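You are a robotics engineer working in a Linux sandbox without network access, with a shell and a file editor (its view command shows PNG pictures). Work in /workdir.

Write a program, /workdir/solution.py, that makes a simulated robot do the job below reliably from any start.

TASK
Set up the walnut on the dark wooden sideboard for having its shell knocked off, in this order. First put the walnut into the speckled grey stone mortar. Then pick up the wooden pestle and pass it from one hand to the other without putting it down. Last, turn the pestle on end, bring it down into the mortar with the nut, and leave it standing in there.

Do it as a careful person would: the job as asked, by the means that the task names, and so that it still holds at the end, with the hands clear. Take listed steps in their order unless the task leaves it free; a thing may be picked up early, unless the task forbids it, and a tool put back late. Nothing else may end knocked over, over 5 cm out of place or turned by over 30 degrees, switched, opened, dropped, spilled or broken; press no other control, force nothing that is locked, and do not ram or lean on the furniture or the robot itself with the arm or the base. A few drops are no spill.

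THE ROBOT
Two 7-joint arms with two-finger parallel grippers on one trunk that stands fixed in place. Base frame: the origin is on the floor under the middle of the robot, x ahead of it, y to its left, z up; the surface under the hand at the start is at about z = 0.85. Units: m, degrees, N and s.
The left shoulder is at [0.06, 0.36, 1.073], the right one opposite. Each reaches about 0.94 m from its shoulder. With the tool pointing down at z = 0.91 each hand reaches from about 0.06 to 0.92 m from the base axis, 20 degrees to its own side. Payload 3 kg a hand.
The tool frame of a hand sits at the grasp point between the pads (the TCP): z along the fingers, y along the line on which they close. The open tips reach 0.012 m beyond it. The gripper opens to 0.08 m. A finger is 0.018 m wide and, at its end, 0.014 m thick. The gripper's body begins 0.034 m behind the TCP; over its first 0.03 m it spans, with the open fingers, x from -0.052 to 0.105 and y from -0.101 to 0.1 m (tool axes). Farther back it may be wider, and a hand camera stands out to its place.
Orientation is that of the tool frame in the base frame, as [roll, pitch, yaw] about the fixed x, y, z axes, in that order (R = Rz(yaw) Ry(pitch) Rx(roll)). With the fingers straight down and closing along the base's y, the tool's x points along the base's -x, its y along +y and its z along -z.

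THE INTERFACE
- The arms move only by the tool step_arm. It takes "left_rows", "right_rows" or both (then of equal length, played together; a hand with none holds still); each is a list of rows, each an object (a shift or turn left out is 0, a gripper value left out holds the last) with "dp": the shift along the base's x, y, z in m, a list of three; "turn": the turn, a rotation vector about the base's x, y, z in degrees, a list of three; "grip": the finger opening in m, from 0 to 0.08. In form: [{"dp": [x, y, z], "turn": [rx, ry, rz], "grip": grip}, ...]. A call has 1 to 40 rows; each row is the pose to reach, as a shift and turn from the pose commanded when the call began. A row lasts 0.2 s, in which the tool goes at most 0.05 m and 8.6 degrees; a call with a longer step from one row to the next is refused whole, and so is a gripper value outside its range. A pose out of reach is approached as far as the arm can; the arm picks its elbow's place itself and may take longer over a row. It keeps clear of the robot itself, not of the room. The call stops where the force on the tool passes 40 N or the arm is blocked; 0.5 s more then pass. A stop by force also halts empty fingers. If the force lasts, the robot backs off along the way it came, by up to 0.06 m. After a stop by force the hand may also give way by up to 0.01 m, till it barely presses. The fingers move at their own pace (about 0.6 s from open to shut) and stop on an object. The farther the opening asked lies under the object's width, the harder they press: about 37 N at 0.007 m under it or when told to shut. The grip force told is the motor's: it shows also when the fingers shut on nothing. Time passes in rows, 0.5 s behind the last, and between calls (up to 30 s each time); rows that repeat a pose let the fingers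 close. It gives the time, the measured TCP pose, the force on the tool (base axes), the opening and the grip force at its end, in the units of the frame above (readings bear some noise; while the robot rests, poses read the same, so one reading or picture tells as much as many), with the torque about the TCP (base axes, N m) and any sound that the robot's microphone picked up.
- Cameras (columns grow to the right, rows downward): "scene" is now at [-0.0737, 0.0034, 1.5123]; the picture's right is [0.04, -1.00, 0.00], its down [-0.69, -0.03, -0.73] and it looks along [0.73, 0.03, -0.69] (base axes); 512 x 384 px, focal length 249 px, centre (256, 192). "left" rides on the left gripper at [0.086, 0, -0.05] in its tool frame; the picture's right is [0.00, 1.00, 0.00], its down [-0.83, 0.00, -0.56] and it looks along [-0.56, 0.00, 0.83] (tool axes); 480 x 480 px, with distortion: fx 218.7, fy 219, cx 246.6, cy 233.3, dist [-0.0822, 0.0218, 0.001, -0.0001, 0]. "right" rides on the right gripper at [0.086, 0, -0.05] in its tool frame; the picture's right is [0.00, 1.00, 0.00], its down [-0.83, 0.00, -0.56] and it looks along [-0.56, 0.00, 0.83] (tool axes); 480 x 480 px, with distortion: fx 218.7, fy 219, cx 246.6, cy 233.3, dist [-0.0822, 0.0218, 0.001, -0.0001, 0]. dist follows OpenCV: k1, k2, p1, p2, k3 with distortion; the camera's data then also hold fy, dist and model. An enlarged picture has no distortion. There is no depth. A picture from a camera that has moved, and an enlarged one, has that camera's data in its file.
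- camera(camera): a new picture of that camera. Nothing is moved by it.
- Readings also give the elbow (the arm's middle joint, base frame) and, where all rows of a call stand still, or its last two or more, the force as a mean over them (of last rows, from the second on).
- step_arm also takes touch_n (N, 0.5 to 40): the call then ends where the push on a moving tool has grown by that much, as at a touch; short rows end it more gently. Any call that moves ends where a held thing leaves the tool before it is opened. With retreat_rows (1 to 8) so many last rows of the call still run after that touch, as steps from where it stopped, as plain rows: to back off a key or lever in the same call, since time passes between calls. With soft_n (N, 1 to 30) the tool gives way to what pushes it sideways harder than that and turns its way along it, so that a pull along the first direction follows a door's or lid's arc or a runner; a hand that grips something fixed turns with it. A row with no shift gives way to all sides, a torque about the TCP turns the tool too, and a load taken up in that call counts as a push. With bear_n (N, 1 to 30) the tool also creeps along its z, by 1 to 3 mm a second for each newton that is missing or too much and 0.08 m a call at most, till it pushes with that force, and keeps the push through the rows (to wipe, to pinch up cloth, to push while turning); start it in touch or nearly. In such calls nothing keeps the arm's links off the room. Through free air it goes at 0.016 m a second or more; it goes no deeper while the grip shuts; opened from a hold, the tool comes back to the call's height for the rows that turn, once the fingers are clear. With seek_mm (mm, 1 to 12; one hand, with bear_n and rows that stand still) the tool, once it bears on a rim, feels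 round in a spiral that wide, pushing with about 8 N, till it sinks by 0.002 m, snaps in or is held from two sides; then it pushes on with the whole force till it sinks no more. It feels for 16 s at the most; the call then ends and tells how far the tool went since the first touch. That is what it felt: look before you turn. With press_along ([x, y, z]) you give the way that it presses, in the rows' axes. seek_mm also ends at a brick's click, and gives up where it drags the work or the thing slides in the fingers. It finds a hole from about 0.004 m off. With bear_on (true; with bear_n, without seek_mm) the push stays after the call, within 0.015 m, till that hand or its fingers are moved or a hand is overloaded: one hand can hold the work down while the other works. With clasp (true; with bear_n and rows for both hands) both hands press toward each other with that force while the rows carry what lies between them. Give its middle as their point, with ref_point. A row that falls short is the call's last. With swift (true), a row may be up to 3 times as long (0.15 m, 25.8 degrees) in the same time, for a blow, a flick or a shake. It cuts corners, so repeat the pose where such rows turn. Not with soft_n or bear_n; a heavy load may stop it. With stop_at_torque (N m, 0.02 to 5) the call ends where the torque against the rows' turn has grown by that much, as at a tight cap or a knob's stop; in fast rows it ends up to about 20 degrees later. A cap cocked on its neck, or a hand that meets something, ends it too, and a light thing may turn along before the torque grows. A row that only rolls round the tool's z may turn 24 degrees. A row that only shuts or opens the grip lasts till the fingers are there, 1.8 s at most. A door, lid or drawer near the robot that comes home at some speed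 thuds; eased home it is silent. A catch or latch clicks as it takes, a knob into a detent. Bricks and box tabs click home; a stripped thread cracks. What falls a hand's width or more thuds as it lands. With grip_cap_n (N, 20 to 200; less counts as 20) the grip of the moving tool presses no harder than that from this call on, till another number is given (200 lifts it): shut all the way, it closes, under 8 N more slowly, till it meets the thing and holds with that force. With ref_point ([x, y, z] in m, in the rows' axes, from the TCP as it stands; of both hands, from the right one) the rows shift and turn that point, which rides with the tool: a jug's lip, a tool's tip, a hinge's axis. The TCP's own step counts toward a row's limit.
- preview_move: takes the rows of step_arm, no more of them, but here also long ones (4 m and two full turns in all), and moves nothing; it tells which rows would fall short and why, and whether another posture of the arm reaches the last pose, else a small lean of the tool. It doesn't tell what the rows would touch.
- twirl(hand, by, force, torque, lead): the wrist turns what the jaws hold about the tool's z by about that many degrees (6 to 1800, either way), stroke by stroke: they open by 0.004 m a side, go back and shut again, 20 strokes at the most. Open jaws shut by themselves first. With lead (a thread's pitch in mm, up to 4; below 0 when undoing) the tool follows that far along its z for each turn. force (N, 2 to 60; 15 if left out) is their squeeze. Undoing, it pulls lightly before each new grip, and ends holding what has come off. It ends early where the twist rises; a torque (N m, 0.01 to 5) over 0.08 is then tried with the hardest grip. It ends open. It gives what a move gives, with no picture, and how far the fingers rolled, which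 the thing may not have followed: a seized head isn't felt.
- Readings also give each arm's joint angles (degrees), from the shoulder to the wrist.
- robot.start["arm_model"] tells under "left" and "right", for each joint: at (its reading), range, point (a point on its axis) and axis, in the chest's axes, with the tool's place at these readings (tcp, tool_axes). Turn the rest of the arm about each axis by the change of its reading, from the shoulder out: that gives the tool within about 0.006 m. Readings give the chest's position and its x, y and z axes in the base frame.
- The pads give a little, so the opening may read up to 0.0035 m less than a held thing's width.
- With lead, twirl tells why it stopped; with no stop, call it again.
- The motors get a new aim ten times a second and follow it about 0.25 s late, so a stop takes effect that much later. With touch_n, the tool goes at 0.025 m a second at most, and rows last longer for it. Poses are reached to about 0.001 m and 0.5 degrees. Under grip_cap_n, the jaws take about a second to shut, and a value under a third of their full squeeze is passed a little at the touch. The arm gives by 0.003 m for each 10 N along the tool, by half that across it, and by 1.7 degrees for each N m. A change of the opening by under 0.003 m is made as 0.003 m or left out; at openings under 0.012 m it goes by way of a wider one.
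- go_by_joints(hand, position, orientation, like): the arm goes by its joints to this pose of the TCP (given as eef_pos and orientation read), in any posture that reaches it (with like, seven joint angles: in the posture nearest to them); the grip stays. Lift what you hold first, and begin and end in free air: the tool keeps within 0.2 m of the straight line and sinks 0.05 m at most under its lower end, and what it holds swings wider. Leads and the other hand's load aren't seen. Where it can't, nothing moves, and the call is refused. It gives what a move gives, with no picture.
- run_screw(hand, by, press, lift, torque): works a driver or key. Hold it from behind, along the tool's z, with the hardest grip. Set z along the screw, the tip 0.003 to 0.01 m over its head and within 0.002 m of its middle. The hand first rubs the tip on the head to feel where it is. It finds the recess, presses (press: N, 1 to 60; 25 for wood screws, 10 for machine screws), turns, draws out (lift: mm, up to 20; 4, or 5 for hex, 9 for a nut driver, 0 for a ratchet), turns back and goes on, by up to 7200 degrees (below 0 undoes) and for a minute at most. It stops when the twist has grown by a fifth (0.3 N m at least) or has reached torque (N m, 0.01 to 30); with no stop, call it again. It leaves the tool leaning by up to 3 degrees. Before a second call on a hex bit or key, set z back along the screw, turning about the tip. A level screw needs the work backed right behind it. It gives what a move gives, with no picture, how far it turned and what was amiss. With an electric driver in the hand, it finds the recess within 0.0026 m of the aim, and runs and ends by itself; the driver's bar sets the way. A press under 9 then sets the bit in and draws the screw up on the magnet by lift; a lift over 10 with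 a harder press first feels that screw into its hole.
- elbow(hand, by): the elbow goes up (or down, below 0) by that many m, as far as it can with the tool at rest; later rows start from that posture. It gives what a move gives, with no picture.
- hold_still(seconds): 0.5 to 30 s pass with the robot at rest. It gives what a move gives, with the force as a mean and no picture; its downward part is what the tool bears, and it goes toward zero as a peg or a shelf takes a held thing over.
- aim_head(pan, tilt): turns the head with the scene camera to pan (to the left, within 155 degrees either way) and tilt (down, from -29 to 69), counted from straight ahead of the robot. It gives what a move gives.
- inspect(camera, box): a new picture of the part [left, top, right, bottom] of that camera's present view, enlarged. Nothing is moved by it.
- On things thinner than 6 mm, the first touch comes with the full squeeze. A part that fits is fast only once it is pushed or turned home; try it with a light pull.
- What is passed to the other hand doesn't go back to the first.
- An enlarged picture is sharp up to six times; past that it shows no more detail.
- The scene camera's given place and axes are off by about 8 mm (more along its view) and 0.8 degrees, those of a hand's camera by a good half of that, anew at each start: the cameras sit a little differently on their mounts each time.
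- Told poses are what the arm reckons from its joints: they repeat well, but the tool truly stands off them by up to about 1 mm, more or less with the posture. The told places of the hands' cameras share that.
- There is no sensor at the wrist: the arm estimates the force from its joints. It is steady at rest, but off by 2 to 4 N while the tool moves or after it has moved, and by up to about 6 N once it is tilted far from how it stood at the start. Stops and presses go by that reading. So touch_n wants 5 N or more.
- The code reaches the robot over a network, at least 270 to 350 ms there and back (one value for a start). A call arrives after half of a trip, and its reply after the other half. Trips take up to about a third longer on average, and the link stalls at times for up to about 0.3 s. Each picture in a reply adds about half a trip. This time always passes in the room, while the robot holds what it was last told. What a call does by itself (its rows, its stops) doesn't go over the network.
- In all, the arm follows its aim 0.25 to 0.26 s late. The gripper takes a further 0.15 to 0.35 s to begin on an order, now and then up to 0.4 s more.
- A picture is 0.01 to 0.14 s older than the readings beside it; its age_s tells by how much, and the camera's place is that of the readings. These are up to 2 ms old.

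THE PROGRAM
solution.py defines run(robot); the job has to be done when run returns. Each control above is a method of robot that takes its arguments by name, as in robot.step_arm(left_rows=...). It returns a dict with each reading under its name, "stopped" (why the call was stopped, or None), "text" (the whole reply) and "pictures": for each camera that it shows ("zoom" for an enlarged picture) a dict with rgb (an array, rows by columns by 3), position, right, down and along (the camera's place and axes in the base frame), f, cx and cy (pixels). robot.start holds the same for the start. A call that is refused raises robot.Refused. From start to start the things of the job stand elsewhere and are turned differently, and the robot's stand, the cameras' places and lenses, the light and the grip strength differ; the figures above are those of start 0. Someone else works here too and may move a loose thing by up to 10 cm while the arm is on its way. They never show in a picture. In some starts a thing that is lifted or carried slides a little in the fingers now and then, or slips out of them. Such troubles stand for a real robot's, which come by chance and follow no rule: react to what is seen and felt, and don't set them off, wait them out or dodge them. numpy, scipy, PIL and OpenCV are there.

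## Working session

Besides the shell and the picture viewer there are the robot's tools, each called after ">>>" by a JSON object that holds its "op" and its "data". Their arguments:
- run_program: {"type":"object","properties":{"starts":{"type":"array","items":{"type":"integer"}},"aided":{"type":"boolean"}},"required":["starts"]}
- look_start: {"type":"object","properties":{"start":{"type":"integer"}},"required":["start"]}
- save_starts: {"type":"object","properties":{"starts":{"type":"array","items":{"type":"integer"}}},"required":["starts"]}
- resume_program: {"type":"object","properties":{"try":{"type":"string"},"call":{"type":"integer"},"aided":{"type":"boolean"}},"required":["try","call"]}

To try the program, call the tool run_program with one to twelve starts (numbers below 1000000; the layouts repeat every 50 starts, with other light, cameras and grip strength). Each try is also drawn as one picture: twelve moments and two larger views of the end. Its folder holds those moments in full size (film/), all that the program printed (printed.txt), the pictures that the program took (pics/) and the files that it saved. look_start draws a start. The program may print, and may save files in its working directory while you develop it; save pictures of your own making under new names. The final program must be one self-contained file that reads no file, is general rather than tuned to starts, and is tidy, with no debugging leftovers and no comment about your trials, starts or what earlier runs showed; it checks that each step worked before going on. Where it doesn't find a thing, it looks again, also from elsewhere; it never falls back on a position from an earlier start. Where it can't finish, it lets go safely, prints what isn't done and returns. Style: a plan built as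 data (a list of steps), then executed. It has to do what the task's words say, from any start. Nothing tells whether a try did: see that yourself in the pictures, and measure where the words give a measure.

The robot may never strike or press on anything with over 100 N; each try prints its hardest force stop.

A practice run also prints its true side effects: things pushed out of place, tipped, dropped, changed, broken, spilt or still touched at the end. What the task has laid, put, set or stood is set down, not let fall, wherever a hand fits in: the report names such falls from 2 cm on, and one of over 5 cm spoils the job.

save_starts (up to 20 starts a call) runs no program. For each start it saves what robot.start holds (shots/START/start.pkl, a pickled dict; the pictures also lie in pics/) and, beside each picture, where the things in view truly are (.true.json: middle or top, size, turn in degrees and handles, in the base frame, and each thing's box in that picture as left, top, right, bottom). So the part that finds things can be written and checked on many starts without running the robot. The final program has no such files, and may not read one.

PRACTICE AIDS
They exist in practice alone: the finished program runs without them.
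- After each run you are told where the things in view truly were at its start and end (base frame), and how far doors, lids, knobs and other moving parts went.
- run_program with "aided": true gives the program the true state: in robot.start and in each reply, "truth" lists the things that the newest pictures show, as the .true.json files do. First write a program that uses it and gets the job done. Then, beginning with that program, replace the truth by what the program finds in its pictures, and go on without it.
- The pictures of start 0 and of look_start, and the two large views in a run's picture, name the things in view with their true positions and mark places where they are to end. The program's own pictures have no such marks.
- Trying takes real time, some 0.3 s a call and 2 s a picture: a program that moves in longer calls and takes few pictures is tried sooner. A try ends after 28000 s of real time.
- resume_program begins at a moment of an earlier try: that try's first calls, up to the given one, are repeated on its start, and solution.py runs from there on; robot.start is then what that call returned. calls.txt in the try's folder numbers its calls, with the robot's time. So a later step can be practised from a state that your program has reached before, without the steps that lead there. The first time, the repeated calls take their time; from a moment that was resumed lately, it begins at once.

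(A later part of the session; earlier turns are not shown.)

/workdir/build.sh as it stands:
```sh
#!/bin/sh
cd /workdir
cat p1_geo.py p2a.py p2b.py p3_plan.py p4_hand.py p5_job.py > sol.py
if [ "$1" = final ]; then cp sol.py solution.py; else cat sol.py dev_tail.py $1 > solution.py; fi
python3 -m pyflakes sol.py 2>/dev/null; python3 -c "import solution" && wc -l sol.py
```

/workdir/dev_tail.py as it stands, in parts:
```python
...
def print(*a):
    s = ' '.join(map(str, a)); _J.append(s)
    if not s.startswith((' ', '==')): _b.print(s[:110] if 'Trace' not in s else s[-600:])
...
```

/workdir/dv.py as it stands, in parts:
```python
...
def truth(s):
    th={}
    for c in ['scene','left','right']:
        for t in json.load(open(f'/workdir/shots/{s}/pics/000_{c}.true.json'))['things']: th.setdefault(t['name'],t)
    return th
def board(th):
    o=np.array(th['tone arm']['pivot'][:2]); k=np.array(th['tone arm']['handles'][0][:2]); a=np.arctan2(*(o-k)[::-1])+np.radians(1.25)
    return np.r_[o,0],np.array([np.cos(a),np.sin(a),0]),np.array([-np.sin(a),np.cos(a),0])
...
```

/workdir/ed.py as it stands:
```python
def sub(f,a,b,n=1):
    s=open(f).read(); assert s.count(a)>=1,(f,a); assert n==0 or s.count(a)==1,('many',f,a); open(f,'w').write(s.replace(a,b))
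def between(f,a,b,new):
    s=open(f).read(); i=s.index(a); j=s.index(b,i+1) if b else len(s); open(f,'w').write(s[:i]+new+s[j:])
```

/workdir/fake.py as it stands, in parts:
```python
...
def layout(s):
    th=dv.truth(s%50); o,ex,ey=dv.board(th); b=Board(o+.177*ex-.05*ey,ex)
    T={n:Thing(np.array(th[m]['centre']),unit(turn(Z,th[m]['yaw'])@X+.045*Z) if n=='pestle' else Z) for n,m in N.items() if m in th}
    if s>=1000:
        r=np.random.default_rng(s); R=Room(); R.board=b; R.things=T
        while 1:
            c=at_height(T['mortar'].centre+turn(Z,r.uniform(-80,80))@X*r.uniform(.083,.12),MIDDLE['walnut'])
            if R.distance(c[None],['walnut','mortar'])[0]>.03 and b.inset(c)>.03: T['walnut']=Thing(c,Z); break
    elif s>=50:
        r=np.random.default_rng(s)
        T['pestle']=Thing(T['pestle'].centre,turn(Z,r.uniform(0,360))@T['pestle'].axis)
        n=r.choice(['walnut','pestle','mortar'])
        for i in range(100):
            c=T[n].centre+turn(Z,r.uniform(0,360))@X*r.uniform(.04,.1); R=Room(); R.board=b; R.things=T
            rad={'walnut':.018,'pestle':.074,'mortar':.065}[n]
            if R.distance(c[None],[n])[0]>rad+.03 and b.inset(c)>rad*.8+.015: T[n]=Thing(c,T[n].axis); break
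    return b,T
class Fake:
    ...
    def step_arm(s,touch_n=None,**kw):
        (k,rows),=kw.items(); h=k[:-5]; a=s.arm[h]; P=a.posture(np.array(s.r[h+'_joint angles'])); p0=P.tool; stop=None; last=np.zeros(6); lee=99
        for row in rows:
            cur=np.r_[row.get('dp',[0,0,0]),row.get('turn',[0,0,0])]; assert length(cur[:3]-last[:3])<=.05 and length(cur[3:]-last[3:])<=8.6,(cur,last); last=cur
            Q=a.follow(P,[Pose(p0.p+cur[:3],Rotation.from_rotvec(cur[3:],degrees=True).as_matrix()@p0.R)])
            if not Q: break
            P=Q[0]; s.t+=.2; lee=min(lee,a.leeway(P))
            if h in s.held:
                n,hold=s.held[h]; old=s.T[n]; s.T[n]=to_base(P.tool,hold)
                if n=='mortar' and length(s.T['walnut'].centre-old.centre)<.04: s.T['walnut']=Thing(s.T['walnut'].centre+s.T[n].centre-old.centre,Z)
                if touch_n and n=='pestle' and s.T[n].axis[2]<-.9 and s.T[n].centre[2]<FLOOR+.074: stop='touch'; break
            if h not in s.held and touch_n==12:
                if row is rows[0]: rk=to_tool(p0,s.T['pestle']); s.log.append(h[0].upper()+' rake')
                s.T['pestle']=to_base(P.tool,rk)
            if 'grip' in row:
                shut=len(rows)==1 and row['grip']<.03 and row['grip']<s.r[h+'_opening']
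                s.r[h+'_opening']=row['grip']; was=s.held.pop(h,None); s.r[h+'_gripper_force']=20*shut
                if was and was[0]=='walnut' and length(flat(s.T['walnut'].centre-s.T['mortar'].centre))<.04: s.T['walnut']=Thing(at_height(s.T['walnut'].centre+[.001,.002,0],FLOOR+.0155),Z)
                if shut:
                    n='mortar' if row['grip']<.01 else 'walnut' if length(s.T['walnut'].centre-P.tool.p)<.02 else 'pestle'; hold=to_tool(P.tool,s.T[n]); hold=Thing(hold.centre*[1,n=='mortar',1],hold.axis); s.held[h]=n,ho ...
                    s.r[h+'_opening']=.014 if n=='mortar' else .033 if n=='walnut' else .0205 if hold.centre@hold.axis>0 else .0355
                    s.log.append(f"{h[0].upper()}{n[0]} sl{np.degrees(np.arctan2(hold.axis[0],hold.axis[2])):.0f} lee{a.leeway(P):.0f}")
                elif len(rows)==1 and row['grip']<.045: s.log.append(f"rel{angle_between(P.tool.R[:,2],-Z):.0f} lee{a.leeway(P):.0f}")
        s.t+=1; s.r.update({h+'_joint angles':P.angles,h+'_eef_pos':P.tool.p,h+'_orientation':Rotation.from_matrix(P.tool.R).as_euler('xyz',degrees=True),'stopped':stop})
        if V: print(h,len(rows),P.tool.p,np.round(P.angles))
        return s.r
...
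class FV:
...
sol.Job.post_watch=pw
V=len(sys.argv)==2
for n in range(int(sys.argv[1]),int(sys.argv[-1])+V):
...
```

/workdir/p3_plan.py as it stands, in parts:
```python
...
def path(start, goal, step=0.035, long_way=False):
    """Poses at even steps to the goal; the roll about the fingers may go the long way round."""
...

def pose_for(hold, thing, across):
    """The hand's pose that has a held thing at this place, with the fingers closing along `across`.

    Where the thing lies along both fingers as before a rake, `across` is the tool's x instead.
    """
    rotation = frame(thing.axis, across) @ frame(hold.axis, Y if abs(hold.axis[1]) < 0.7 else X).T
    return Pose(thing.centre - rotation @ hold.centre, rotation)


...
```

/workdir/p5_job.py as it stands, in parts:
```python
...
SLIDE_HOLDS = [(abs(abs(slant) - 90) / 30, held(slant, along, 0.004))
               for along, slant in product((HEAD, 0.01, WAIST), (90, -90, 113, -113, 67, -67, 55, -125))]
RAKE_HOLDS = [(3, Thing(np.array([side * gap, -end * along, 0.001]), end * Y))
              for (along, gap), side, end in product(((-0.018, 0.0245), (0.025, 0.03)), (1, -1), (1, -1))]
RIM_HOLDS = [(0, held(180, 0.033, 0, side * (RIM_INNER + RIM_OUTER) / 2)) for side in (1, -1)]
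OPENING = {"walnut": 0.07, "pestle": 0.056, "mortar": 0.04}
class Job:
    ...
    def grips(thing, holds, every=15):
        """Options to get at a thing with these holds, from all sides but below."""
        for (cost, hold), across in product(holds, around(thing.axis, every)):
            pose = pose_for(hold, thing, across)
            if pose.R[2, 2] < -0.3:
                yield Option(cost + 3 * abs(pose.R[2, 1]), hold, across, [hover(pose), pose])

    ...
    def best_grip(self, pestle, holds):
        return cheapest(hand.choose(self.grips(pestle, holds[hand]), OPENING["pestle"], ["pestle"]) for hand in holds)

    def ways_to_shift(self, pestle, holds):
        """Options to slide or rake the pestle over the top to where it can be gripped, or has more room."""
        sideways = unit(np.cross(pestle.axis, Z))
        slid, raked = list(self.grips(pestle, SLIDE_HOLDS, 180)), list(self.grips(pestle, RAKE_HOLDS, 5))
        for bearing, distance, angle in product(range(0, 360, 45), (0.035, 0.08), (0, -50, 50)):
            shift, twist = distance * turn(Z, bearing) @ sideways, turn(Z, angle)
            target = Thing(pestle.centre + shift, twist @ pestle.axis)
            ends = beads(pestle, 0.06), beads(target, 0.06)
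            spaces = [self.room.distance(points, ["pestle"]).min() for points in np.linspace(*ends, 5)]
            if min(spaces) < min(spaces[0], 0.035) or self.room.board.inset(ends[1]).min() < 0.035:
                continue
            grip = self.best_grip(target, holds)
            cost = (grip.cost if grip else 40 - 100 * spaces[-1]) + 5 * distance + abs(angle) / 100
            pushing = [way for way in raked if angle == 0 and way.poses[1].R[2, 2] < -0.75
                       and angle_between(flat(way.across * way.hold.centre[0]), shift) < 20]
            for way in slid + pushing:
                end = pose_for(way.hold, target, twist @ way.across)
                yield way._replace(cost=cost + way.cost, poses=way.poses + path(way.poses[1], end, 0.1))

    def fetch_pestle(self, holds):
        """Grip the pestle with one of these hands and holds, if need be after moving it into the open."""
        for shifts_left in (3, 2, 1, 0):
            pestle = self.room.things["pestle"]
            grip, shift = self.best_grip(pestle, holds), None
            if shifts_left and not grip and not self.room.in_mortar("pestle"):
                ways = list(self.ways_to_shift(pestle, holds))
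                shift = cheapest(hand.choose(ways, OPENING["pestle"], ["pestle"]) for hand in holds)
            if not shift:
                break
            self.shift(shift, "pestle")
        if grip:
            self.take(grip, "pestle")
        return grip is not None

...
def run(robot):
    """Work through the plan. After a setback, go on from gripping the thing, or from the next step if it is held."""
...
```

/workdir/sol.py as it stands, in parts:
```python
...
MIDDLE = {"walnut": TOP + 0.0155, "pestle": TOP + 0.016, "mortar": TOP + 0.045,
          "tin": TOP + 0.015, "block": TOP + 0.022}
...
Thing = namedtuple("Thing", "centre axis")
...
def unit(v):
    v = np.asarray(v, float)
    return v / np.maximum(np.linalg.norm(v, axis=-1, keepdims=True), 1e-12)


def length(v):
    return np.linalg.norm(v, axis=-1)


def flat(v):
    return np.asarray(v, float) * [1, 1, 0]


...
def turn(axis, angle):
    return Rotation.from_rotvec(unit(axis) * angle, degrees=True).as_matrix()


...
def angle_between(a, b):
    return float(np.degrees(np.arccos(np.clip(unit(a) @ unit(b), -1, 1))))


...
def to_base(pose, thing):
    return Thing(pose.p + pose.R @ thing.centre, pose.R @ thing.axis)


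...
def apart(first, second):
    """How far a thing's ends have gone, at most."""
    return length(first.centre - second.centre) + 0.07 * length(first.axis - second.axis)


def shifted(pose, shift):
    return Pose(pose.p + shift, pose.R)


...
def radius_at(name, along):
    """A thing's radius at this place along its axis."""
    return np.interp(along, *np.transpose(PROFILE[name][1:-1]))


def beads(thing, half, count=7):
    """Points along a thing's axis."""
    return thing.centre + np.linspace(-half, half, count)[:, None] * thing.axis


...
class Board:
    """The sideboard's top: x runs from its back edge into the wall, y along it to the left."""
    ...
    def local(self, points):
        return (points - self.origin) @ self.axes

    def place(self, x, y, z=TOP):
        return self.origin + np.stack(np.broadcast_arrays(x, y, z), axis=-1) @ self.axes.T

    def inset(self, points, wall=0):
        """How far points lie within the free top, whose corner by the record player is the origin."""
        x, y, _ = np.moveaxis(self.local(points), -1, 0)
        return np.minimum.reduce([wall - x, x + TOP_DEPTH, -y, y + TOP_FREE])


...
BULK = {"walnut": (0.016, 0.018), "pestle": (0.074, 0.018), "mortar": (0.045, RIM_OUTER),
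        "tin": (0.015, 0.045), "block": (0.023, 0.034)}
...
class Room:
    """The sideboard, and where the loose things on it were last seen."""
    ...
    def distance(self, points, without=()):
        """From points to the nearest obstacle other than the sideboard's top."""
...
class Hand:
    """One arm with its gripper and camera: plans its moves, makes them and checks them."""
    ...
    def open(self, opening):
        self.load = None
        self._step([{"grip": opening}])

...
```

```bash
cd /workdir && ls runs/028_start46 runs/028_start46/pics shots/46 shots/46/pics; cat runs/028_start46/printed.txt; python3 - <<'E'
import dv
th=dv.truth(46)
for k,v in th.items(): print(k,v.get('centre'),v.get('size'),v.get('yaw'))
E
WHY='<genexpr>' python3 fake.py 46 47
```

```text
runs/028_start46:
calls.txt
film
film.png
pics
printed.txt
solution.py

runs/028_start46/pics:
000_left.json
000_left.png
000_right.json
000_right.png
000_scene.json
000_scene.png
002_left.json
002_left.png
004_right.json
004_right.png
008_right.json
008_right.png
011_right.json
011_right.png
016_right.json
016_right.png
019_right.json
019_right.png
022_right.json
022_right.png
027_right.json
027_right.png
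037_right.json
037_right.png
041_right.json
041_right.png
045_right.json
045_right.png
049_right.json
049_right.png

shots/46:
pics
start.pkl

shots/46/pics:
000_left.json
000_left.png
000_left.true.json
000_right.json
000_right.png
000_right.true.json
000_scene.json
000_scene.png
000_scene.true.json
Setback at 'grip the walnut': the walnut is no longer where it was.
Setback at 'grip the pestle': neither hand can get at the pestle.
Setback at 'grip the pestle': neither hand can get at the pestle.
Setback at 'grip the pestle': neither hand can get at the pestle.
Setback at 'grip the pestle': neither hand can get at the pestle.
Not done: grip the pestle; lift the pestle and pass it to the other hand; stand the pestle in the mortar; see that the pestle stays standing; take the hands clear.
walnut [0.776, -0.23, 0.865] [0.035, 0.035, 0.031] 120.0
mortar [0.645, -0.015, 0.895] [0.13, 0.127, 0.09] -154.0
boxwood pestle [0.848, 0.01, 0.866] [0.148, 0.036, 0.036] 98.0
tone arm [0.634, 0.333, 0.969] None None
felt polishing block [0.522, -0.293, 0.872] [0.056, 0.04, 0.045] -94.0
record player knob [0.45, 0.354, 0.896] None None
coffee bowl [0.776, -0.261, 1.585] [0.13, 0.124, 0.071] -94.0
beeswax tin [0.541, -0.174, 0.865] [0.09, 0.09, 0.03] -94.0
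46 38s cpu19 Rw sl180 lee47 | rel0 lee60 
    !! 2 Setback at 'grip the pestle': neither hand can get at the pestle. ... Not done: grip the pestle; lifNONE left <genexpr> 63
   z [ 0.07 -0.49 -0.87] x [ 0.12 -0.86  0.49] ["(-40, 'fix0', [21, -102, -34])", 'j7:-55/-55']
   z [ 0.25  0.08 -0.96] x [-0.14  0.99  0.04] ["(-56, 'top', [-9, -42, 12])", 'j7:-188/-188']
   z [ 0.27 -0.13 -0.95] x [-0.08  0.98 -0.16] ["(-64, 'top', [9, -42, 12])", 'j7:-177/-177']
NONE right <genexpr> 63
   z [ 0.45  0.31 -0.84] x [-0.24  0.95  0.22] ["(-156, 'top', [-9, -42, 12])", 'j7:-28/-28']
   z [ 0.39  0.5  -0.77] x [-0.33  0.86  0.39] ["(-163, 'top', [-9, -42, 12])", 'j7:-41/-41']
   z [ 0.7   0.13 -0.71] x [-0.14  0.99  0.04] ['j7:-17/-17', "(-315, 'top', [-21, -102, -34])"]
NONE left <genexpr> 63
   z [ 0.07 -0.49 -0.87] x [ 0.12 -0.86  0.49] ["(-33, 'fix0', [21, -102, -34])", 'j7:-59/-59']
   z [ 0.05 -0.35 -0.94] x [-0.13  0.93 -0.35] ["(-34, 'fix0', [-21, 102, -34])", 'j7:-163/-163']
   z [ 0.05 -0.33 -0.94] x [ 0.13 -0.93  0.33] ["(-35, 'fix0', [26, -104, -70])", 'j7:-49/-49']
NONE right <genexpr> 63
   z [ 0.39  0.5  -0.77] x [-0.33  0.86  0.39] ["(-163, 'top', [-9, -42, 12])", 'j7:-42/-42']
   z [ 0.65  0.33 -0.68] x [-0.28  0.94  0.19] ["(-353, 'top', [-21, -102, -34])", 'j7:-9/-9']
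   z [ 0.58  0.52 -0.63] x [-0.41  0.85  0.33] ["(-400, 'top', [-21, -102, -34])", 'j7:-30/-30']
NONE left <genexpr> 63
   z [ 0.02 -0.16 -0.99] x [-0.14  0.98 -0.16] ["(-29, 'fix6', 'L11')", 'j7:-168/-168']
   z [ 0.05 -0.35 -0.94] x [-0.13  0.93 -0.35] ["(-29, 'fix6', [26, 102, -92])", 'j7:-159/-159']
   z [ 0.05 -0.33 -0.94] x [ 0.13 -0.93  0.33] ["(-29, 'fix6', [-26, -104, -92])", 'j7:-55/-55']
NONE right <genexpr> 63
   z [ 0.58  0.52 -0.63] x [-0.41  0.85  0.33] ['j4:2/2', 'j7:-38/-38']
   z [ 0.65  0.33 -0.68] x [-0.28  0.94  0.19] ['j4:-1/-1', 'far']
   z [ 0.85  0.14 -0.5 ] x [-0.14  0.99  0.04] ['j7:-54/-54', 'j4:-10/-10']
NONE left <genexpr> 63
   z [ 0.07 -0.49 -0.87] x [ 0.12 -0.86  0.49] ["(-11, 'fix0', [21, -102, -34])", 'j7:-62/-62']
   z [ 0.05 -0.35 -0.94] x [-0.13  0.93 -0.35] ["(-12, 'fix0', [-21, 102, -34])", 'j7:-164/-164']
   z [ 0.05 -0.33 -0.94] x [ 0.13 -0.93  0.33] ["(-13, 'fix0', [26, -104, -70])", 'j7:-51/-51']
NONE right <genexpr> 63
   z [ 0.17  0.47 -0.86] x [-0.23  0.87  0.43] ["(-77, 'top', [-9, -42, 12])", 'j7:-42/-42']
   z [ 0.45  0.31 -0.84] x [-0.24  0.95  0.22] ["(-156, 'top', [-9, -42, 12])", 'j7:-21/-21']
   z [ 0.39  0.5  -0.77] x [-0.33  0.86  0.39] ["(-163, 'top', [-9, -42, 12])", 'j7:-34/-34']
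NONE left <genexpr> 63
   z [ 0.22 -0.14 -0.96] x [0.67 0.74 0.04] ["(-56, 'top', [-9, -42, 12])", 'j7:-125/-125']
   z [ 0.36  0.02 -0.93] x [0.61 0.76 0.24] ["(-70, 'top', [-9, -42, 12])", 'j7:-140/-140']
   z [ 0.47  0.17 -0.86] x [0.52 0.74 0.43] ["(-77, 'top', [-9, -42, 12])", 'j7:-158/-158']
NONE right <genexpr> 63
   z [ 0.77 -0.11 -0.63] x [0.39 0.86 0.33] ['j7:-71/-71', 'j4:-1/-1']
   z [ 0.87 -0.21 -0.44] x [0.34 0.91 0.24] ['j7:-87/-87', 'j4:-2/-2']
   z [ 0.64  0.02 -0.77] x [0.45 0.8  0.39] ['j7:-53/-53', 'far']
NONE right <genexpr> 63
   z [ 0.22  0.28 -0.93] x [-0.19  0.95  0.24] ["(-70, 'top', [-9, -42, 12])", 'j7:-27/-27']
   z [ 0.17  0.47 -0.86] x [-0.23  0.87  0.43] ["(-77, 'top', [-9, -42, 12])", 'j7:-34/-34']
   z [ 0.45  0.31 -0.84] x [-0.24  0.95  0.22] ["(-156, 'top', [-9, -42, 12])", 'j7:-12/-12']
NONE left <genexpr> 63
   z [ 0.3   0.33 -0.89] x [0.6  0.66 0.45] ["(3, 'fix0', [21, 102, -34])", 'j7:-152/-152']
   z [ 0.17  0.19 -0.97] x [0.65 0.72 0.25] ["(-2, 'fix0', [21, 102, -34])", 'j7:-139/-139']
   z [ 0.22 -0.14 -0.96] x [0.67 0.74 0.04] ["(-56, 'top', [-9, -42, 12])", 'j7:-124/-124']
NONE right <genexpr> 63
   z [ 0.47  0.17 -0.86] x [0.52 0.74 0.43] ['j7:-43/-43', "(-78, 'top', [-9, -42, 12])"]
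   z [ 0.64  0.02 -0.77] x [0.45 0.8  0.39] ['j7:-59/-59', "(-163, 'top', [-9, -42, 12])"]
   z [ 0.77 -0.11 -0.63] x [0.39 0.86 0.33] ['j7:-77/-77', "(-400, 'top', [-21, -102, -34])"]
NONE left <genexpr> 63
   z [-0.04  0.02 -1.  ] x [-0.85  0.53  0.04] ["(-6, 'mortar', [21, -79, -34])", 'j7:-234/-234']
   z [ 0.14 -0.09 -0.99] x [-0.84  0.52 -0.16] ["(-6, 'mortar', [21, -79, -70])", 'j7:-235/-235']
   z [ 0.3  -0.18 -0.94] x [-0.79  0.5  -0.35] ["(-6, 'mortar', [26, -81, -70])", 'j7:-235/-235']
NONE right <genexpr> 63
   z [ 0.42 -0.26 -0.87] x [ 0.74 -0.46  0.49] ["(-5, 'mortar', [21, 91, -34])", 'j7:-138/-138']
   z [ 0.14 -0.09 -0.99] x [-0.84  0.52 -0.16] ["(-6, 'mortar', [21, -79, -34])", 'j7:-73/-73']
   z [ 0.3  -0.18 -0.94] x [-0.79  0.5  -0.35] ["(-6, 'mortar', [26, -81, -70])", 'j7:-62/-62']
NONE left <genexpr> 63
   z [ 0.07 -0.49 -0.87] x [ 0.12 -0.86  0.49] ["(-6, 'fix0', [21, -102, -34])", 'j7:-60/-60']
   z [ 0.05 -0.35 -0.94] x [-0.13  0.93 -0.35] ["(-7, 'fix0', [-21, 102, -34])", 'j7:-166/-166']
   z [ 0.05 -0.33 -0.94] x [ 0.13 -0.93  0.33] ["(-8, 'fix0', [26, -104, -70])", 'j7:-49/-49']
NONE right <genexpr> 63
   z [ 0.25  0.08 -0.96] x [-0.14  0.99  0.04] ["(-56, 'top', [-9, -42, 12])", 'j7:-28/-28']
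   z [ 0.22  0.28 -0.93] x [-0.19  0.95  0.24] ["(-70, 'top', [-9, -42, 12])", 'j7:-32/-32']
   z [ 0.17  0.47 -0.86] x [-0.23  0.87  0.43] ["(-77, 'top', [-9, -42, 12])", 'j7:-40/-40']
NONE left <genexpr> 63
   z [ 0.22 -0.14 -0.96] x [0.67 0.74 0.04] ["(-56, 'top', [-9, -42, 12])", 'j7:-128/-128']
   z [ 0.36  0.02 -0.93] x [0.61 0.76 0.24] ["(-70, 'top', [-9, -42, 12])", 'j7:-143/-143']
   z [ 0.47  0.17 -0.86] x [0.52 0.74 0.43] ["(-77, 'top', [-9, -42, 12])", 'j7:-160/-160']
NONE right <genexpr> 63
   z [ 0.47  0.17 -0.86] x [0.52 0.74 0.43] ['j7:-37/-37', "(-78, 'top', [-9, -42, 12])"]
   z [ 0.64  0.02 -0.77] x [0.45 0.8  0.39] ['j7:-52/-52', "(-163, 'top', [-9, -42, 12])"]
   z [ 0.77 -0.11 -0.63] x [0.39 0.86 0.33] ['j7:-73/-73', "(-400, 'top', [-21, -102, -34])"]
NONE left <genexpr> 63
   z [-0.01  0.04 -1.  ] x [-0.14  0.99  0.04] ["(-4, 'mortar', [-26, -70, -70])", 'j7:-186/-186']
   z [ 0.05 -0.35 -0.94] x [-0.13  0.93 -0.35] ["(-4, 'mortar', [-21, -79, -34])", 'j7:-167/-167']
   z [ 0.05 -0.33 -0.94] x [ 0.13 -0.93  0.33] ["(-4, 'mortar', [21, 79, -34])", 'j7:-52/-52']
NONE right <genexpr> 63
   z [-0.04  0.25 -0.97] x [-0.13  0.96  0.25] ["(-7, 'mortar', [-21, -68, -70])", 'j7:-33/-33']
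   z [-0.06  0.44 -0.89] x [-0.12  0.89  0.45] ["(-7, 'mortar', [-21, -68, -70])", 'j7:-37/-37']
   z [ 0.25  0.08 -0.96] x [-0.14  0.99  0.04] ["(-56, 'top', [-9, -42, 12])", 'j7:-17/-17']
NONE left <genexpr> 63
   z [-0.04  0.02 -1.  ] x [-0.85  0.53  0.04] ["(-5, 'mortar', [0, -102, -34])", 'j7:-240/-240']
   z [ 0.14 -0.09 -0.99] x [-0.84  0.52 -0.16] ["(-7, 'mortar', [21, -23, -70])", 'j7:-242/-242']
   z [ 0.28 -0.18 -0.94] x [ 0.8  -0.5   0.33] ['j7:-60/-60', "(-8, 'walnut', [-21, 68, -34])"]
NONE right <genexpr> 63
   z [-0.04  0.02 -1.  ] x [-0.85  0.53  0.04] ["(-5, 'mortar', [0, -102, -34])", 'j7:-76/-76']
   z [ 0.14 -0.09 -0.99] x [-0.84  0.52 -0.16] ["(-7, 'mortar', [21, -23, -70])", 'j7:-67/-67']
   z [ 0.28 -0.18 -0.94] x [ 0.8  -0.5   0.33] ["(-8, 'walnut', [-21, 68, -34])", 'j7:-129/-129']
NONE left <genexpr> 63
   z [ 0.07 -0.49 -0.87] x [ 0.12 -0.86  0.49] ["(-21, 'fix0', [21, -102, -34])", 'j7:-55/-55']
   z [ 0.05 -0.35 -0.94] x [-0.13  0.93 -0.35] ["(-23, 'fix0', [-21, 102, -34])", 'j7:-169/-169']
   z [ 0.05 -0.33 -0.94] x [ 0.13 -0.93  0.33] ["(-23, 'fix0', [26, -104, -70])", 'j7:-44/-44']
NONE right <genexpr> 63
   z [ 0.22  0.28 -0.93] x [-0.19  0.95  0.24] ["(-70, 'top', [-9, -42, 12])", 'j7:-35/-35']
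   z [ 0.17  0.47 -0.86] x [-0.23  0.87  0.43] ["(-77, 'top', [-9, -42, 12])", 'j7:-43/-43']
   z [ 0.45  0.31 -0.84] x [-0.24  0.95  0.22] ["(-156, 'top', [-9, -42, 12])", 'j7:-22/-22']
NONE left <genexpr> 63
   z [ 0.02 -0.16 -0.99] x [-0.14  0.98 -0.16] ["(-3, 'mortar', [21, -91, -70])", 'j7:-181/-181']
   z [ 0.05 -0.33 -0.94] x [ 0.13 -0.93  0.33] ["(-6, 'mortar', [-21, 102, -70])", 'j7:-43/-43']
   z [ 0.05 -0.35 -0.94] x [-0.13  0.93 -0.35] ["(-7, 'mortar', [21, -102, -70])", 'j7:-172/-172']
NONE right <genexpr> 63
   z [-0.04  0.25 -0.97] x [-0.13  0.96  0.25] ["(-14, 'fix0', [-26, 102, -125])", 'j7:-39/-39']
   z [-0.06  0.44 -0.89] x [-0.12  0.89  0.45] ["(-23, 'fix0', [-26, 102, -125])", 'j7:-43/-43']
   z [ 0.25  0.08 -0.96] x [-0.14  0.99  0.04] ["(-56, 'top', [-9, -42, 12])", 'j7:-23/-23']
NONE left <genexpr> 63
   z [ 0.36  0.02 -0.93] x [0.61 0.76 0.24] ["(-70, 'top', [-9, -42, 12])", 'j7:-148/-148']
   z [ 0.47  0.17 -0.86] x [0.52 0.74 0.43] ["(-77, 'top', [-9, -42, 12])", 'j7:-163/-163']
   z [ 0.4  -0.31 -0.87] x [0.67 0.74 0.04] ["(-144, 'top', [-9, -42, 12])", 'j7:-125/-125']
NONE right <genexpr> 63
   z [ 0.3   0.33 -0.89] x [0.6  0.66 0.45] ['j7:-20/-20', "(-21, 'fix0', [21, 102, -34])"]
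   z [ 0.17  0.19 -0.97] x [0.65 0.72 0.25] ['j7:-30/-30', "(-26, 'fix0', [21, 102, -34])"]
   z [ 0.36  0.02 -0.93] x [0.61 0.76 0.24] ['j7:-38/-38', "(-70, 'top', [-9, -42, 12])"]
NONE left <genexpr> 496
   z [ 0.49  0.11 -0.87] x [-0.86 -0.1  -0.5 ] ["(-1, 'mortar', [106, -15, -83])", 'j7:-108/-108']
   z [ 0.49  0.11 -0.87] x [-0.86 -0.1  -0.5 ] ["(-6, 'walnut', [106, -15, -74])", 'j7:-108/-108']
   z [ 0.56  0.12 -0.82] x [-0.81 -0.09 -0.57] ["(-11, 'mortar', 'L6')", 'j7:-102/-102']
NONE right <genexpr> 496
   z [ 0.49  0.11 -0.87] x [-0.86 -0.1  -0.5 ] ["(-5, 'mortar', [106, 15, -83])", 'j7:-247/-247']
   z [ 0.49  0.11 -0.87] x [-0.86 -0.1  -0.5 ] ["(-8, 'walnut', [106, 15, -74])", 'j7:-247/-247']
   z [ 0.56  0.12 -0.82] x [-0.81 -0.09 -0.57] ["(-11, 'mortar', 'L6')", 'j7:-255/-255']
```

View /workdir/runs/028_start46/pics/000_scene.png

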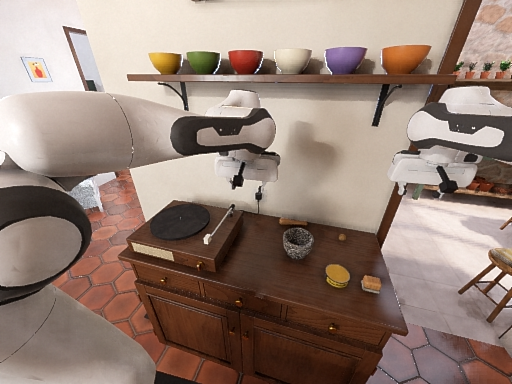

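```bash
cd /workdir && cat > t_lay.py <<'E'
import numpy as np,dv
from sol import *
N={'walnut':'walnut','pestle':'boxwood pestle','mortar':'mortar','tin':'beeswax tin','block':'felt polishing block'}
rows=[]
for s in range(50):
    th=dv.truth(s); o,ex,ey=dv.board(th); b=Board(o+.177*ex-.05*ey,ex)
    T={n:Thing(np.array(th[m]['centre']),unit(turn(Z,th[m]['yaw'])@X+.045*Z) if n=='pestle' else Z) for n,m in N.items() if m in th}
    if 'pestle' not in T: continue
    P=beads(T['pestle'],.074); L=b.local(P); R=Room(); R.things={'mortar':T['mortar']}
    ax=T['pestle'].axis@b.axes
    rows.append((round(-L[3,0],3),round(-L[:,0].max(),3),round(-L[:,1].max(),3),round(np.degrees(np.arctan2(ax[1],ax[0]))),round(R.distance(P+.06*Z).min(),3),round(length(flat(T['pestle'].centre-T['mortar'].centre)),3),s,round(T['pestle'].centre[0],2)))
for r in sorted(rows)[:16]: print(*r)
print('min mortar gap',sorted(r[4] for r in rows)[:8]); print('min centre dist',sorted(r[5] for r in rows)[:8]); print('player',sorted(r[2] for r in rows)[:8]); print('max x',sorted(r[7] for r in rows)[-8:])
E
python3 t_lay.py; nproc; cat ft.sh
```

```text
0.044 0.029 0.182 102 0.14 0.205 46 0.85
0.047 0.043 0.278 -93 0.152 0.224 22 0.76
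0.086 0.083 0.278 92 0.152 0.249 35 0.71
0.094 0.021 0.353 3 0.091 0.21 44 0.73
0.147 0.117 0.081 -67 0.04 0.178 28 0.75
0.158 0.13 0.158 -67 0.087 0.22 29 0.7
0.167 0.141 0.141 110 0.124 0.26 36 0.67
0.206 0.186 0.187 -105 0.071 0.148 7 0.59
0.207 0.144 0.09 149 0.109 0.173 31 0.64
0.212 0.2 0.311 -99 0.081 0.161 5 0.63
0.224 0.164 0.166 -145 0.032 0.155 9 0.65
0.244 0.172 0.314 15 0.049 0.187 17 0.59
0.249 0.18 0.082 -21 0.194 0.306 38 0.57
0.253 0.179 0.204 175 0.099 0.181 16 0.59
0.253 0.181 0.151 166 0.163 0.282 23 0.59
0.261 0.192 0.081 -21 0.286 0.363 42 0.59
min mortar gap [np.float64(0.032), np.float64(0.04), np.float64(0.044), np.float64(0.049), np.float64(0.071), np.float64(0.073), np.float64(0.081), np.float64(0.087)]
min centre dist [np.float64(0.148), np.float64(0.153), np.float64(0.155), np.float64(0.161), np.float64(0.171), np.float64(0.173), np.float64(0.178), np.float64(0.181)]
player [np.float64(0.067), np.float64(0.068), np.float64(0.077), np.float64(0.08), np.float64(0.081), np.float64(0.081), np.float64(0.082), np.float64(0.087)]
max x [np.float64(0.65), np.float64(0.67), np.float64(0.7), np.float64(0.71), np.float64(0.73), np.float64(0.75), np.float64(0.76), np.float64(0.85)]
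2
#!/bin/sh
# ft.sh from mid to
cd /workdir; export OMP_NUM_THREADS=1; timeout 570 python3 fake.py $1 $2 > /tmp/f0.txt 2>&1 & timeout 570 python3 fake.py $2 $3 > /tmp/f1.txt 2>&1; wait; cat /tmp/f0.txt /tmp/f1.txt > /tmp/f.txt
```

```bash
cd /workdir && python3 - <<'E'
from ed import sub
sub('fake.py','''    if s>=1000:
''','''    if s>=2000:
        r=np.random.default_rng(s); R=Room(); R.things=T
        for i in range(2000):
            t=Thing(b.place(-r.uniform(.04,.12+i*1e-4),-r.uniform(.1,.5),MIDDLE['pestle']),turn(Z,r.uniform(0,360))@T['pestle'].axis); P=beads(t,.056)
            if R.distance(P+.01*Z,['pestle']).min()>.06 and b.inset(P).min()>.033 and t.centre[0]<.86: T['pestle']=t; break
    elif s>=1000:
''')
sub('fake.py',".0205 if hold.centre@hold.axis>0 else .0355","2*radius_at('pestle',-hold.centre@hold.axis)")
E
cat ed.py; ./build.sh >/dev/null; ./ft.sh 2000 2020 2040; cat /tmp/f.txt
```

```text
def sub(f,a,b,n=1):
    s=open(f).read(); assert s.count(a)>=1,(f,a); assert n==0 or s.count(a)==1,('many',f,a); open(f,'w').write(s.replace(a,b))
def between(f,a,b,new):
    s=open(f).read(); i=s.index(a); j=s.index(b,i+1) if b else len(s); open(f,'w').write(s[:i]+new+s[j:])
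2000 45s cpu16 Rw sl180 lee58 | rel0 lee42 
    !! 5 Setback at 'grip the pestle': neither hand can get at the pestle. ... Not done: grip the pestle; lif
2001 123s cpu7 Rw sl180 lee38 | rel0 lee63 | Rp sl-90 lee33 | Rp sl90 lee26 | Lp sl-35 lee30 | W0.36/0.6 | rel35 lee36 | elb 
2002 132s cpu11 Lw sl-150 lee24 | rel0 lee21 | R rake | Rp sl90 lee10 | Lp sl-48 lee43 | W0.36/0.4 | rel48 lee31 | elb 
2003 135s cpu19 Lw sl-170 lee27 | rel0 lee54 | L rake | Lp sl90 lee56 | Lp sl78 lee58 | Rp sl-35 lee56 | W0.36/0.4 | rel35 lee33 | elb 
2004 153s cpu11 Rw sl-150 lee44 | rel0 lee51 | Rp sl-67 lee25 | Rp sl-90 lee26 | Lp sl90 lee57 | Rp sl-35 lee48 | W0.36/0.4 | rel35 lee53 | elb 
2005 121s cpu23 Lw sl180 lee42 | rel0 lee19 | L rake | Lp sl66 lee58 | Rp sl-48 lee8 | W0.29/0.4 | rel48 lee47 | elb 
2006 169s cpu16 Rw sl180 lee47 | rel0 lee33 | Lp sl67 lee15 | Lp sl-90 lee55 | Lp sl90 lee41 | Rp sl-35 lee37 | W0.30/0.1 | rel35 lee52 | elb 
2007 129s cpu10 Lw sl180 lee51 | rel0 lee46 | Rp sl-67 lee56 | Lp sl90 lee33 | Rp sl-48 lee50 | W0.36/0.4 | rel48 lee36 
2008 152s cpu12 Rw sl-150 lee39 | rel0 lee31 | elb | L rake | Lp sl90 lee67 | Lp sl90 lee49 | Rp sl-48 lee43 | W0.36/0.4 | rel48 lee45 | elb 
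2009 106s cpu12 Lw sl-150 lee11 | rel0 lee16 | Rp sl90 lee50 | Lp sl-48 lee39 | W0.36/0.6 | rel48 lee25 
2010 104s cpu4 Lw sl180 lee59 | rel0 lee18 | Lp sl90 lee66 | Rp sl-48 lee61 | W0.29/0.4 | rel48 lee36 | elb 
2011 122s cpu8 Lw sl150 lee14 | rel0 lee49 | elb | Rp sl102 lee41 | Lp sl-35 lee37 | W0.36/0.4 | rel35 lee41 
2012 137s cpu7 Rw sl180 lee62 | rel0 lee38 | elb | Lp sl-90 lee60 | Lp sl90 lee65 | Rp sl-35 lee36 | W0.36/0.4 | rel35 lee42 | elb 
2013 119s cpu7 Rw sl180 lee59 | rel0 lee27 | L rake | Lp sl90 lee66 | Rp sl-35 lee48 | W0.36/0.4 | rel35 lee58 | elb 
2014 121s cpu9 Rw sl-170 lee61 | rel6 lee6 | Rp sl-90 lee57 | Lp sl90 lee46 | Rp sl-35 lee50 | W0.30/0.1 | rel35 lee48 | elb 
2015 140s cpu9 Rw sl-170 lee35 | rel0 lee40 | elb | Lp sl-90 lee52 | Lp sl78 lee58 | Rp sl-35 lee57 | W0.36/0.4 | rel35 lee51 | elb 
2016 102s cpu3 Rw sl180 lee55 | rel0 lee54 | Lp sl90 lee63 | Rp sl-35 lee27 | W0.30/0.1 | rel35 lee58 
2017 47s cpu15 Rw sl180 lee59 | rel6 lee13 
    !! 5 Setback at 'grip the pestle': neither hand can get at the pestle. ... Not done: grip the pestle; lif
2018 154s cpu18 Lw sl180 lee54 | rel0 lee57 | Rp sl55 lee41 | elb | Lp sl66 lee34 | Rp sl-35 lee48 | W0.36/0.4 | rel35 lee45 
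2019 112s cpu6 Lw sl180 lee27 | rel0 lee14 | Rp sl90 lee64 | Lp sl-48 lee50 | W0.36/0.6 | rel48 lee20 | elb 
2020 116s cpu5 Lw sl-180 lee16 | rel0 lee15 | Lp sl90 lee42 | Rp sl-35 lee50 | W0.30/0.1 | rel35 lee34 | elb 
2021 127s cpu16 Rw sl180 lee30 | rel0 lee43 | L rake | Lp sl78 lee59 | Rp sl-35 lee54 | W0.35/0.8 | rel35 lee30 | elb | elb 
2022 137s cpu14 Rw sl180 lee65 | rel0 lee60 | Lp sl90 lee65 | Lp sl66 lee50 | Rp sl-35 lee28 | W0.30/0.1 | rel35 lee51 | elb 
2023 106s cpu7 Rw sl180 lee45 | rel12 lee9 | elb | Lp sl90 lee66 | Rp sl-48 lee33 | W0.36/0.6 | rel48 lee37 | elb 
2024 127s cpu11 Lw sl180 lee47 | rel0 lee67 | L rake | Lp sl78 lee13 | Rp sl-35 lee44 | W0.36/0.3 | rel35 lee42 | elb 
2025 116s cpu9 elb | Lw sl180 lee50 | rel0 lee56 | Rp sl90 lee38 | Lp sl-35 lee59 | W0.36/0.4 | rel35 lee46 | elb | elb 
2026 140s cpu14 Rw sl180 lee62 | rel0 lee45 | elb | Lp sl-90 lee49 | Rp sl90 lee30 | Lp sl-48 lee44 | W0.36/0.6 | rel48 lee36 | elb 
2027 101s cpu10 Rw sl180 lee38 | rel6 lee12 | Rp sl102 lee46 | Lp sl-35 lee24 | W0.36/0.4 | rel35 lee43 | elb 
2028 125s cpu10 Rw sl180 lee68 | rel18 lee7 | Lp sl90 lee59 | Lp sl90 lee56 | Rp sl-48 lee44 | W0.36/0.4 | rel48 lee37 | elb | elb 
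2029 128s cpu12 Rw sl180 lee49 | rel0 lee52 | elb | Lp sl90 lee53 | Lp sl90 lee63 | Rp sl-35 lee57 | W0.36/0.4 | rel35 lee48 
2030 133s cpu8 Rw sl180 lee17 | rel0 lee39 | elb | L rake | Lp sl90 lee7 | Rp sl-35 lee56 | W0.35/0.8 | rel35 lee56 | elb 
2031 103s cpu8 Rw sl180 lee44 | rel0 lee61 | Lp sl102 lee53 | Rp sl-48 lee24 | W0.30/0.1 | rel48 lee58 
2032 121s cpu13 Lw sl180 lee22 | rel0 lee11 | Lp sl113 lee36 | Lp sl90 lee55 | Rp sl-48 lee61 | W0.36/0.6 | rel48 lee30 | elb 
2033 105s cpu4 Lw sl180 lee26 | rel0 lee26 | Lp sl90 lee66 | Rp sl-35 lee40 | W0.36/0.4 | rel35 lee33 | elb 
2034 190s cpu40 Lw sl180 lee28 | rel0 lee39 | Rp sl-67 lee43 | Rp sl66 lee23 | Lp sl-48 lee14 | Lp sl-48 lee35 | W0.36/0.6 | W0.36/0.6 | rel48 lee45 | elb 
    !! 3 Setback at 'lift the pestle and pass it to the other hand': the way to the pestle's handle is not free. ... Done: the walnut is in the mor
2035 115s cpu11 Rw sl180 lee45 | rel0 lee54 | R rake | Rp sl90 lee57 | Lp sl-35 lee46 | W0.30/0.1 | rel35 lee30 
2036 112s cpu12 Rw sl180 lee40 | rel0 lee38 | Lp sl66 lee15 | Rp sl-35 lee63 | W0.36/0.4 | rel35 lee54 
2037 139s cpu13 Rw sl180 lee64 | rel6 lee20 | elb | Lp sl-90 lee55 | Lp sl90 lee54 | Rp sl-48 lee52 | W0.36/0.6 | rel48 lee38 | elb 
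2038 128s cpu9 Rw sl180 lee53 | rel0 lee50 | elb | Lp sl-90 lee66 | Lp sl90 lee22 | Rp sl-35 lee57 | W0.36/0.4 | rel35 lee49 
2039 100s cpu6 Lw sl-160 lee21 | rel0 lee60 | Rp sl102 lee44 | Lp sl-35 lee53 | W0.35/0.7 | rel35 lee61 
```

```bash
cd /workdir && python3 - <<'E'
from ed import sub,between
between('p5_job.py','RAKE_HOLDS = [','RIM_HOLDS','''RAKE_HOLDS = [(3, hold) for hold in raked(-0.018, 0.0245, 0.001) + raked(0.025, 0.03, 0.001)]
HOOK_HOLDS = [(4, hold) for hold in raked(-0.09, 0.0255, 0.007) + raked(0.087, 0.03, 0.001)]    # one finger pushes
''')
sub('p3_plan.py','''def pose_for(hold''','''def raked(along, gap, depth):
    """The four ways in which a thing may lie along both fingers, so far before them (tool frame)."""
    return [Thing(np.array([side * gap, -end * along, depth]), end * Y) for side, end in product((1, -1), repeat=2)]


def pose_for(hold''')
between('p5_job.py','    def ways_to_shift','    def fetch_pestle','''    def shift_cost(self, pestle, target, holds):
        """Low if the pestle can be gripped at the target, else the lower the more room it has; None if blocked."""
        ends = beads(pestle, 0.06), beads(target, 0.06)
        spaces = [self.room.distance(points, ["pestle"]).min() for points in np.linspace(*ends, 5)]
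        if min(spaces) < min(spaces[0] - 0.002, 0.035) or self.room.board.inset(ends[1], wall=1).min() < 0.035:
            return None
        grip = self.best_grip(target, holds)
        room = self.room.distance(ends[1], ["pestle"])
        return (grip.cost if grip else 40 - 50 * (room.min() + room.mean())) + 5 * apart(pestle, target)

    def ways_to_shift(self, pestle, holds):
        """Options to slide or rake the pestle over the top, or to hook one of its ends round the other."""
        slides, rakes, hooks = (list(self.grips(pestle, *kind))
                                for kind in ((SLIDE_HOLDS, 180), (RAKE_HOLDS, 5), (HOOK_HOLDS, 5)))

        def pushing(ways, shift):
            return [way for way in ways if way.poses[1].R[2, 2] < -0.75
                    and angle_between(flat(way.across * way.hold.centre[0]), shift) < 30]

        def stroke(way, cost, end):
            return way._replace(cost=cost + way.cost, poses=way.poses + path(way.poses[1], end, 0.06))
        for bearing, distance, angle in product(range(0, 360, 45), (0.035, 0.08), (0, -50, 50)):
            shift, twist = distance * turn(Z, bearing) @ unit(flat(pestle.axis)), turn(Z, angle)
            target = Thing(pestle.centre + shift, twist @ pestle.axis)
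            if cost := self.shift_cost(pestle, target, holds):
                for way in slides + ([] if angle else pushing(rakes, shift)):
                    yield stroke(way, cost, pose_for(way.hold, target, twist @ way.across))
        for half, angle in product((0.057 * pestle.axis, -0.057 * pestle.axis), (-45, -25, 25, 45)):
            shift, twist = turn(Z, angle) @ half - half, turn(Z, angle)
            if cost := self.shift_cost(pestle, Thing(pestle.centre + shift, twist @ pestle.axis), holds):
                for way in pushing(hooks, shift):
                    if (way.poses[1].p - pestle.centre) @ half > 0:
                        yield stroke(way, cost, shifted(way.poses[1], 2 * shift))

''')
# fake: hook physics
sub('fake.py','''                s.T['pestle']=to_base(P.tool,rk)
''','''                if abs(rk.centre[1])<.05: s.T['pestle']=to_base(P.tool,rk)
                else:
                    t=to_base(p0,rk); e=np.sign((p0.p-t.centre)@t.axis); pv=t.centre-.057*e*t.axis; ax=e*unit(.114*e*t.axis+P.tool.p-p0.p); s.T['pestle']=Thing(pv+.057*e*ax,ax); s.log[-1]=h[0].upper()+f' hook{e:+.0f}:{angle_between(ax,t.axis):.0f}'
''')
E
./build.sh; (python3 fake.py 46 47; python3 fake.py 22 23;python3 fake.py 35 36) & (python3 fake.py 2000 2001; python3 fake.py 2017 2018; python3 fake.py 44 45); wait
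```

```text
1632 sol.py
46 92s cpu28 Rw sl180 lee47 | rel0 lee60 | L hook+1:25 | L rake 
    !! 5 Setback at 'grip the pestle': neither hand can get at the pestle. ... Not done: grip the pestle; lif
22 132s cpu7 Rw sl180 lee65 | rel0 lee60 | R hook+1:25 | Lp sl-122 lee27 | Rp sl-48 lee29 | W0.30/0.1 | rel48 lee37 
2000 297s cpu43 Rw sl180 lee58 | rel0 lee42 | L hook+1:25 | L hook+1:25 | L hook+1:25 | L hook+1:25 | L hook+1:25 | L hook+1:25 | L hook+1:25 | L hook+1:25 | L hook+1:25 | L hook+1:25 | L hook+1:25 | L hook+1:25 | elb 
    !! 5 Setback at 'grip the pestle': neither hand can get at the pestle. ... Not done: grip the pestle; lif
35 117s cpu14 Rw sl180 lee45 | rel0 lee54 | R rake | Lp sl90 lee47 | Rp sl-35 lee50 | W0.30/0.1 | rel35 lee50 
2017 47s cpu17 Rw sl180 lee59 | rel6 lee13 
    !! 5 Setback at 'grip the pestle': neither hand can get at the pestle. ... Not done: grip the pestle; lif
44 127s cpu9 Rw sl180 lee48 | rel0 lee65 | Rp sl-90 lee49 | Rp sl90 lee60 | Lp sl-35 lee29 | W0.30/0.1 | rel35 lee40 
```

```bash
cd /workdir && cat > t_shift.py <<'E'
"""top-down drawing of the pestle's places in fake runs: t_shift.py n n n"""
import sys,re,numpy as np,cv2
src=open('fake.py').read().split("V=len(sys.argv)==2")[0]; ns=list(map(int,sys.argv[1:])); exec(src); V=0; ims=[]
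sol.MOST_SETBACKS=5
for n in ns:
    F=Fake(n); sol.Hand.look=lambda h:FV(); sol.find_board=lambda v:F.board; sol.Hand.past_load=lambda h,v:v; sol.fit=lambda v,n,t,*a,**k:(F.T[n],1)
    tr=[]
    def ft(v,b,w):
        if not tr or apart(tr[-1],F.T['pestle'])>.005: tr.append(F.T['pestle'])
        return {k:(t,1) for k,t in F.T.items() if k in w}
    sol.find_things=ft; sol.find_nut_in_mortar=lambda *a:F.T['walnut']; sol.find_held_pestle=sol.find_pestle_in_mortar=lambda *a:F.T['pestle']
    with contextlib.redirect_stdout(io.StringIO()): sol.run(F)
    print(n,' | '.join(F.log))
    im=np.full((400,560,3),255,np.uint8); px=lambda p:(int(30-800*F.board.local(p)[1]),int(15-800*F.board.local(p)[0]))
    cv2.rectangle(im,px(F.board.place(0.005,0)),px(F.board.place(-.48,-.66)),0); cv2.rectangle(im,px(F.board.place(0.005,-.02)),px(F.board.place(-.022,-.08)),0)
    for k,t in F.T.items():
        if k!='pestle': cv2.circle(im,px(t.centre),int(800*BULK[k][1]),(90,90,90),1)
    for i,t in enumerate(tr):
        print('   ',np.round(F.board.local(t.centre)[:2]*1000),np.round(t.centre[:2]*1000),t.axis@F.board.axes)
        c=[(0,0,255),(0,160,0),(255,0,0),(200,0,200)][i%4]; a,b=beads(t,.06,2); cv2.line(im,px(a),px(b),c,3); cv2.circle(im,px(b),14,c,2)
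    cv2.putText(im,str(n),(40,380),0,.8,0); ims.append(im)
ims+=[ims[0]*0]*(len(ims)%2); cv2.imwrite('v/a.png',np.vstack([np.hstack(ims[i:i+2]) for i in range(0,len(ims),2)]))
E
python3 t_shift.py 46 2000 2017
```

```text
46 Rw sl180 lee47 | rel0 lee60 | L hook+1:25 | L rake
    [ -44. -254.] [848.  10.] [-0.21  0.98  0.04]
    [ -67. -264.] [825.   1.] [-0.6   0.8   0.04]
    [ -95. -285.] [796. -18.] [-0.6   0.8   0.04]
2000 Rw sl180 lee58 | rel0 lee42 | L hook+1:25 | L hook+1:25 | L hook+1:25
    [ -81. -359.] [784.  66.] [-0.82  0.57  0.04]
    [ -62. -342.] [801.  84.] [-0.5   0.86  0.04]
    [ -81. -359.] [784.  66.] [-0.82  0.57  0.04]
    [ -62. -342.] [801.  84.] [-0.5   0.86  0.04]
2017 Rw sl180 lee59 | rel6 lee13
    [ -76. -118.] [777. 177.] [ 0.3  -0.95  0.04]
```

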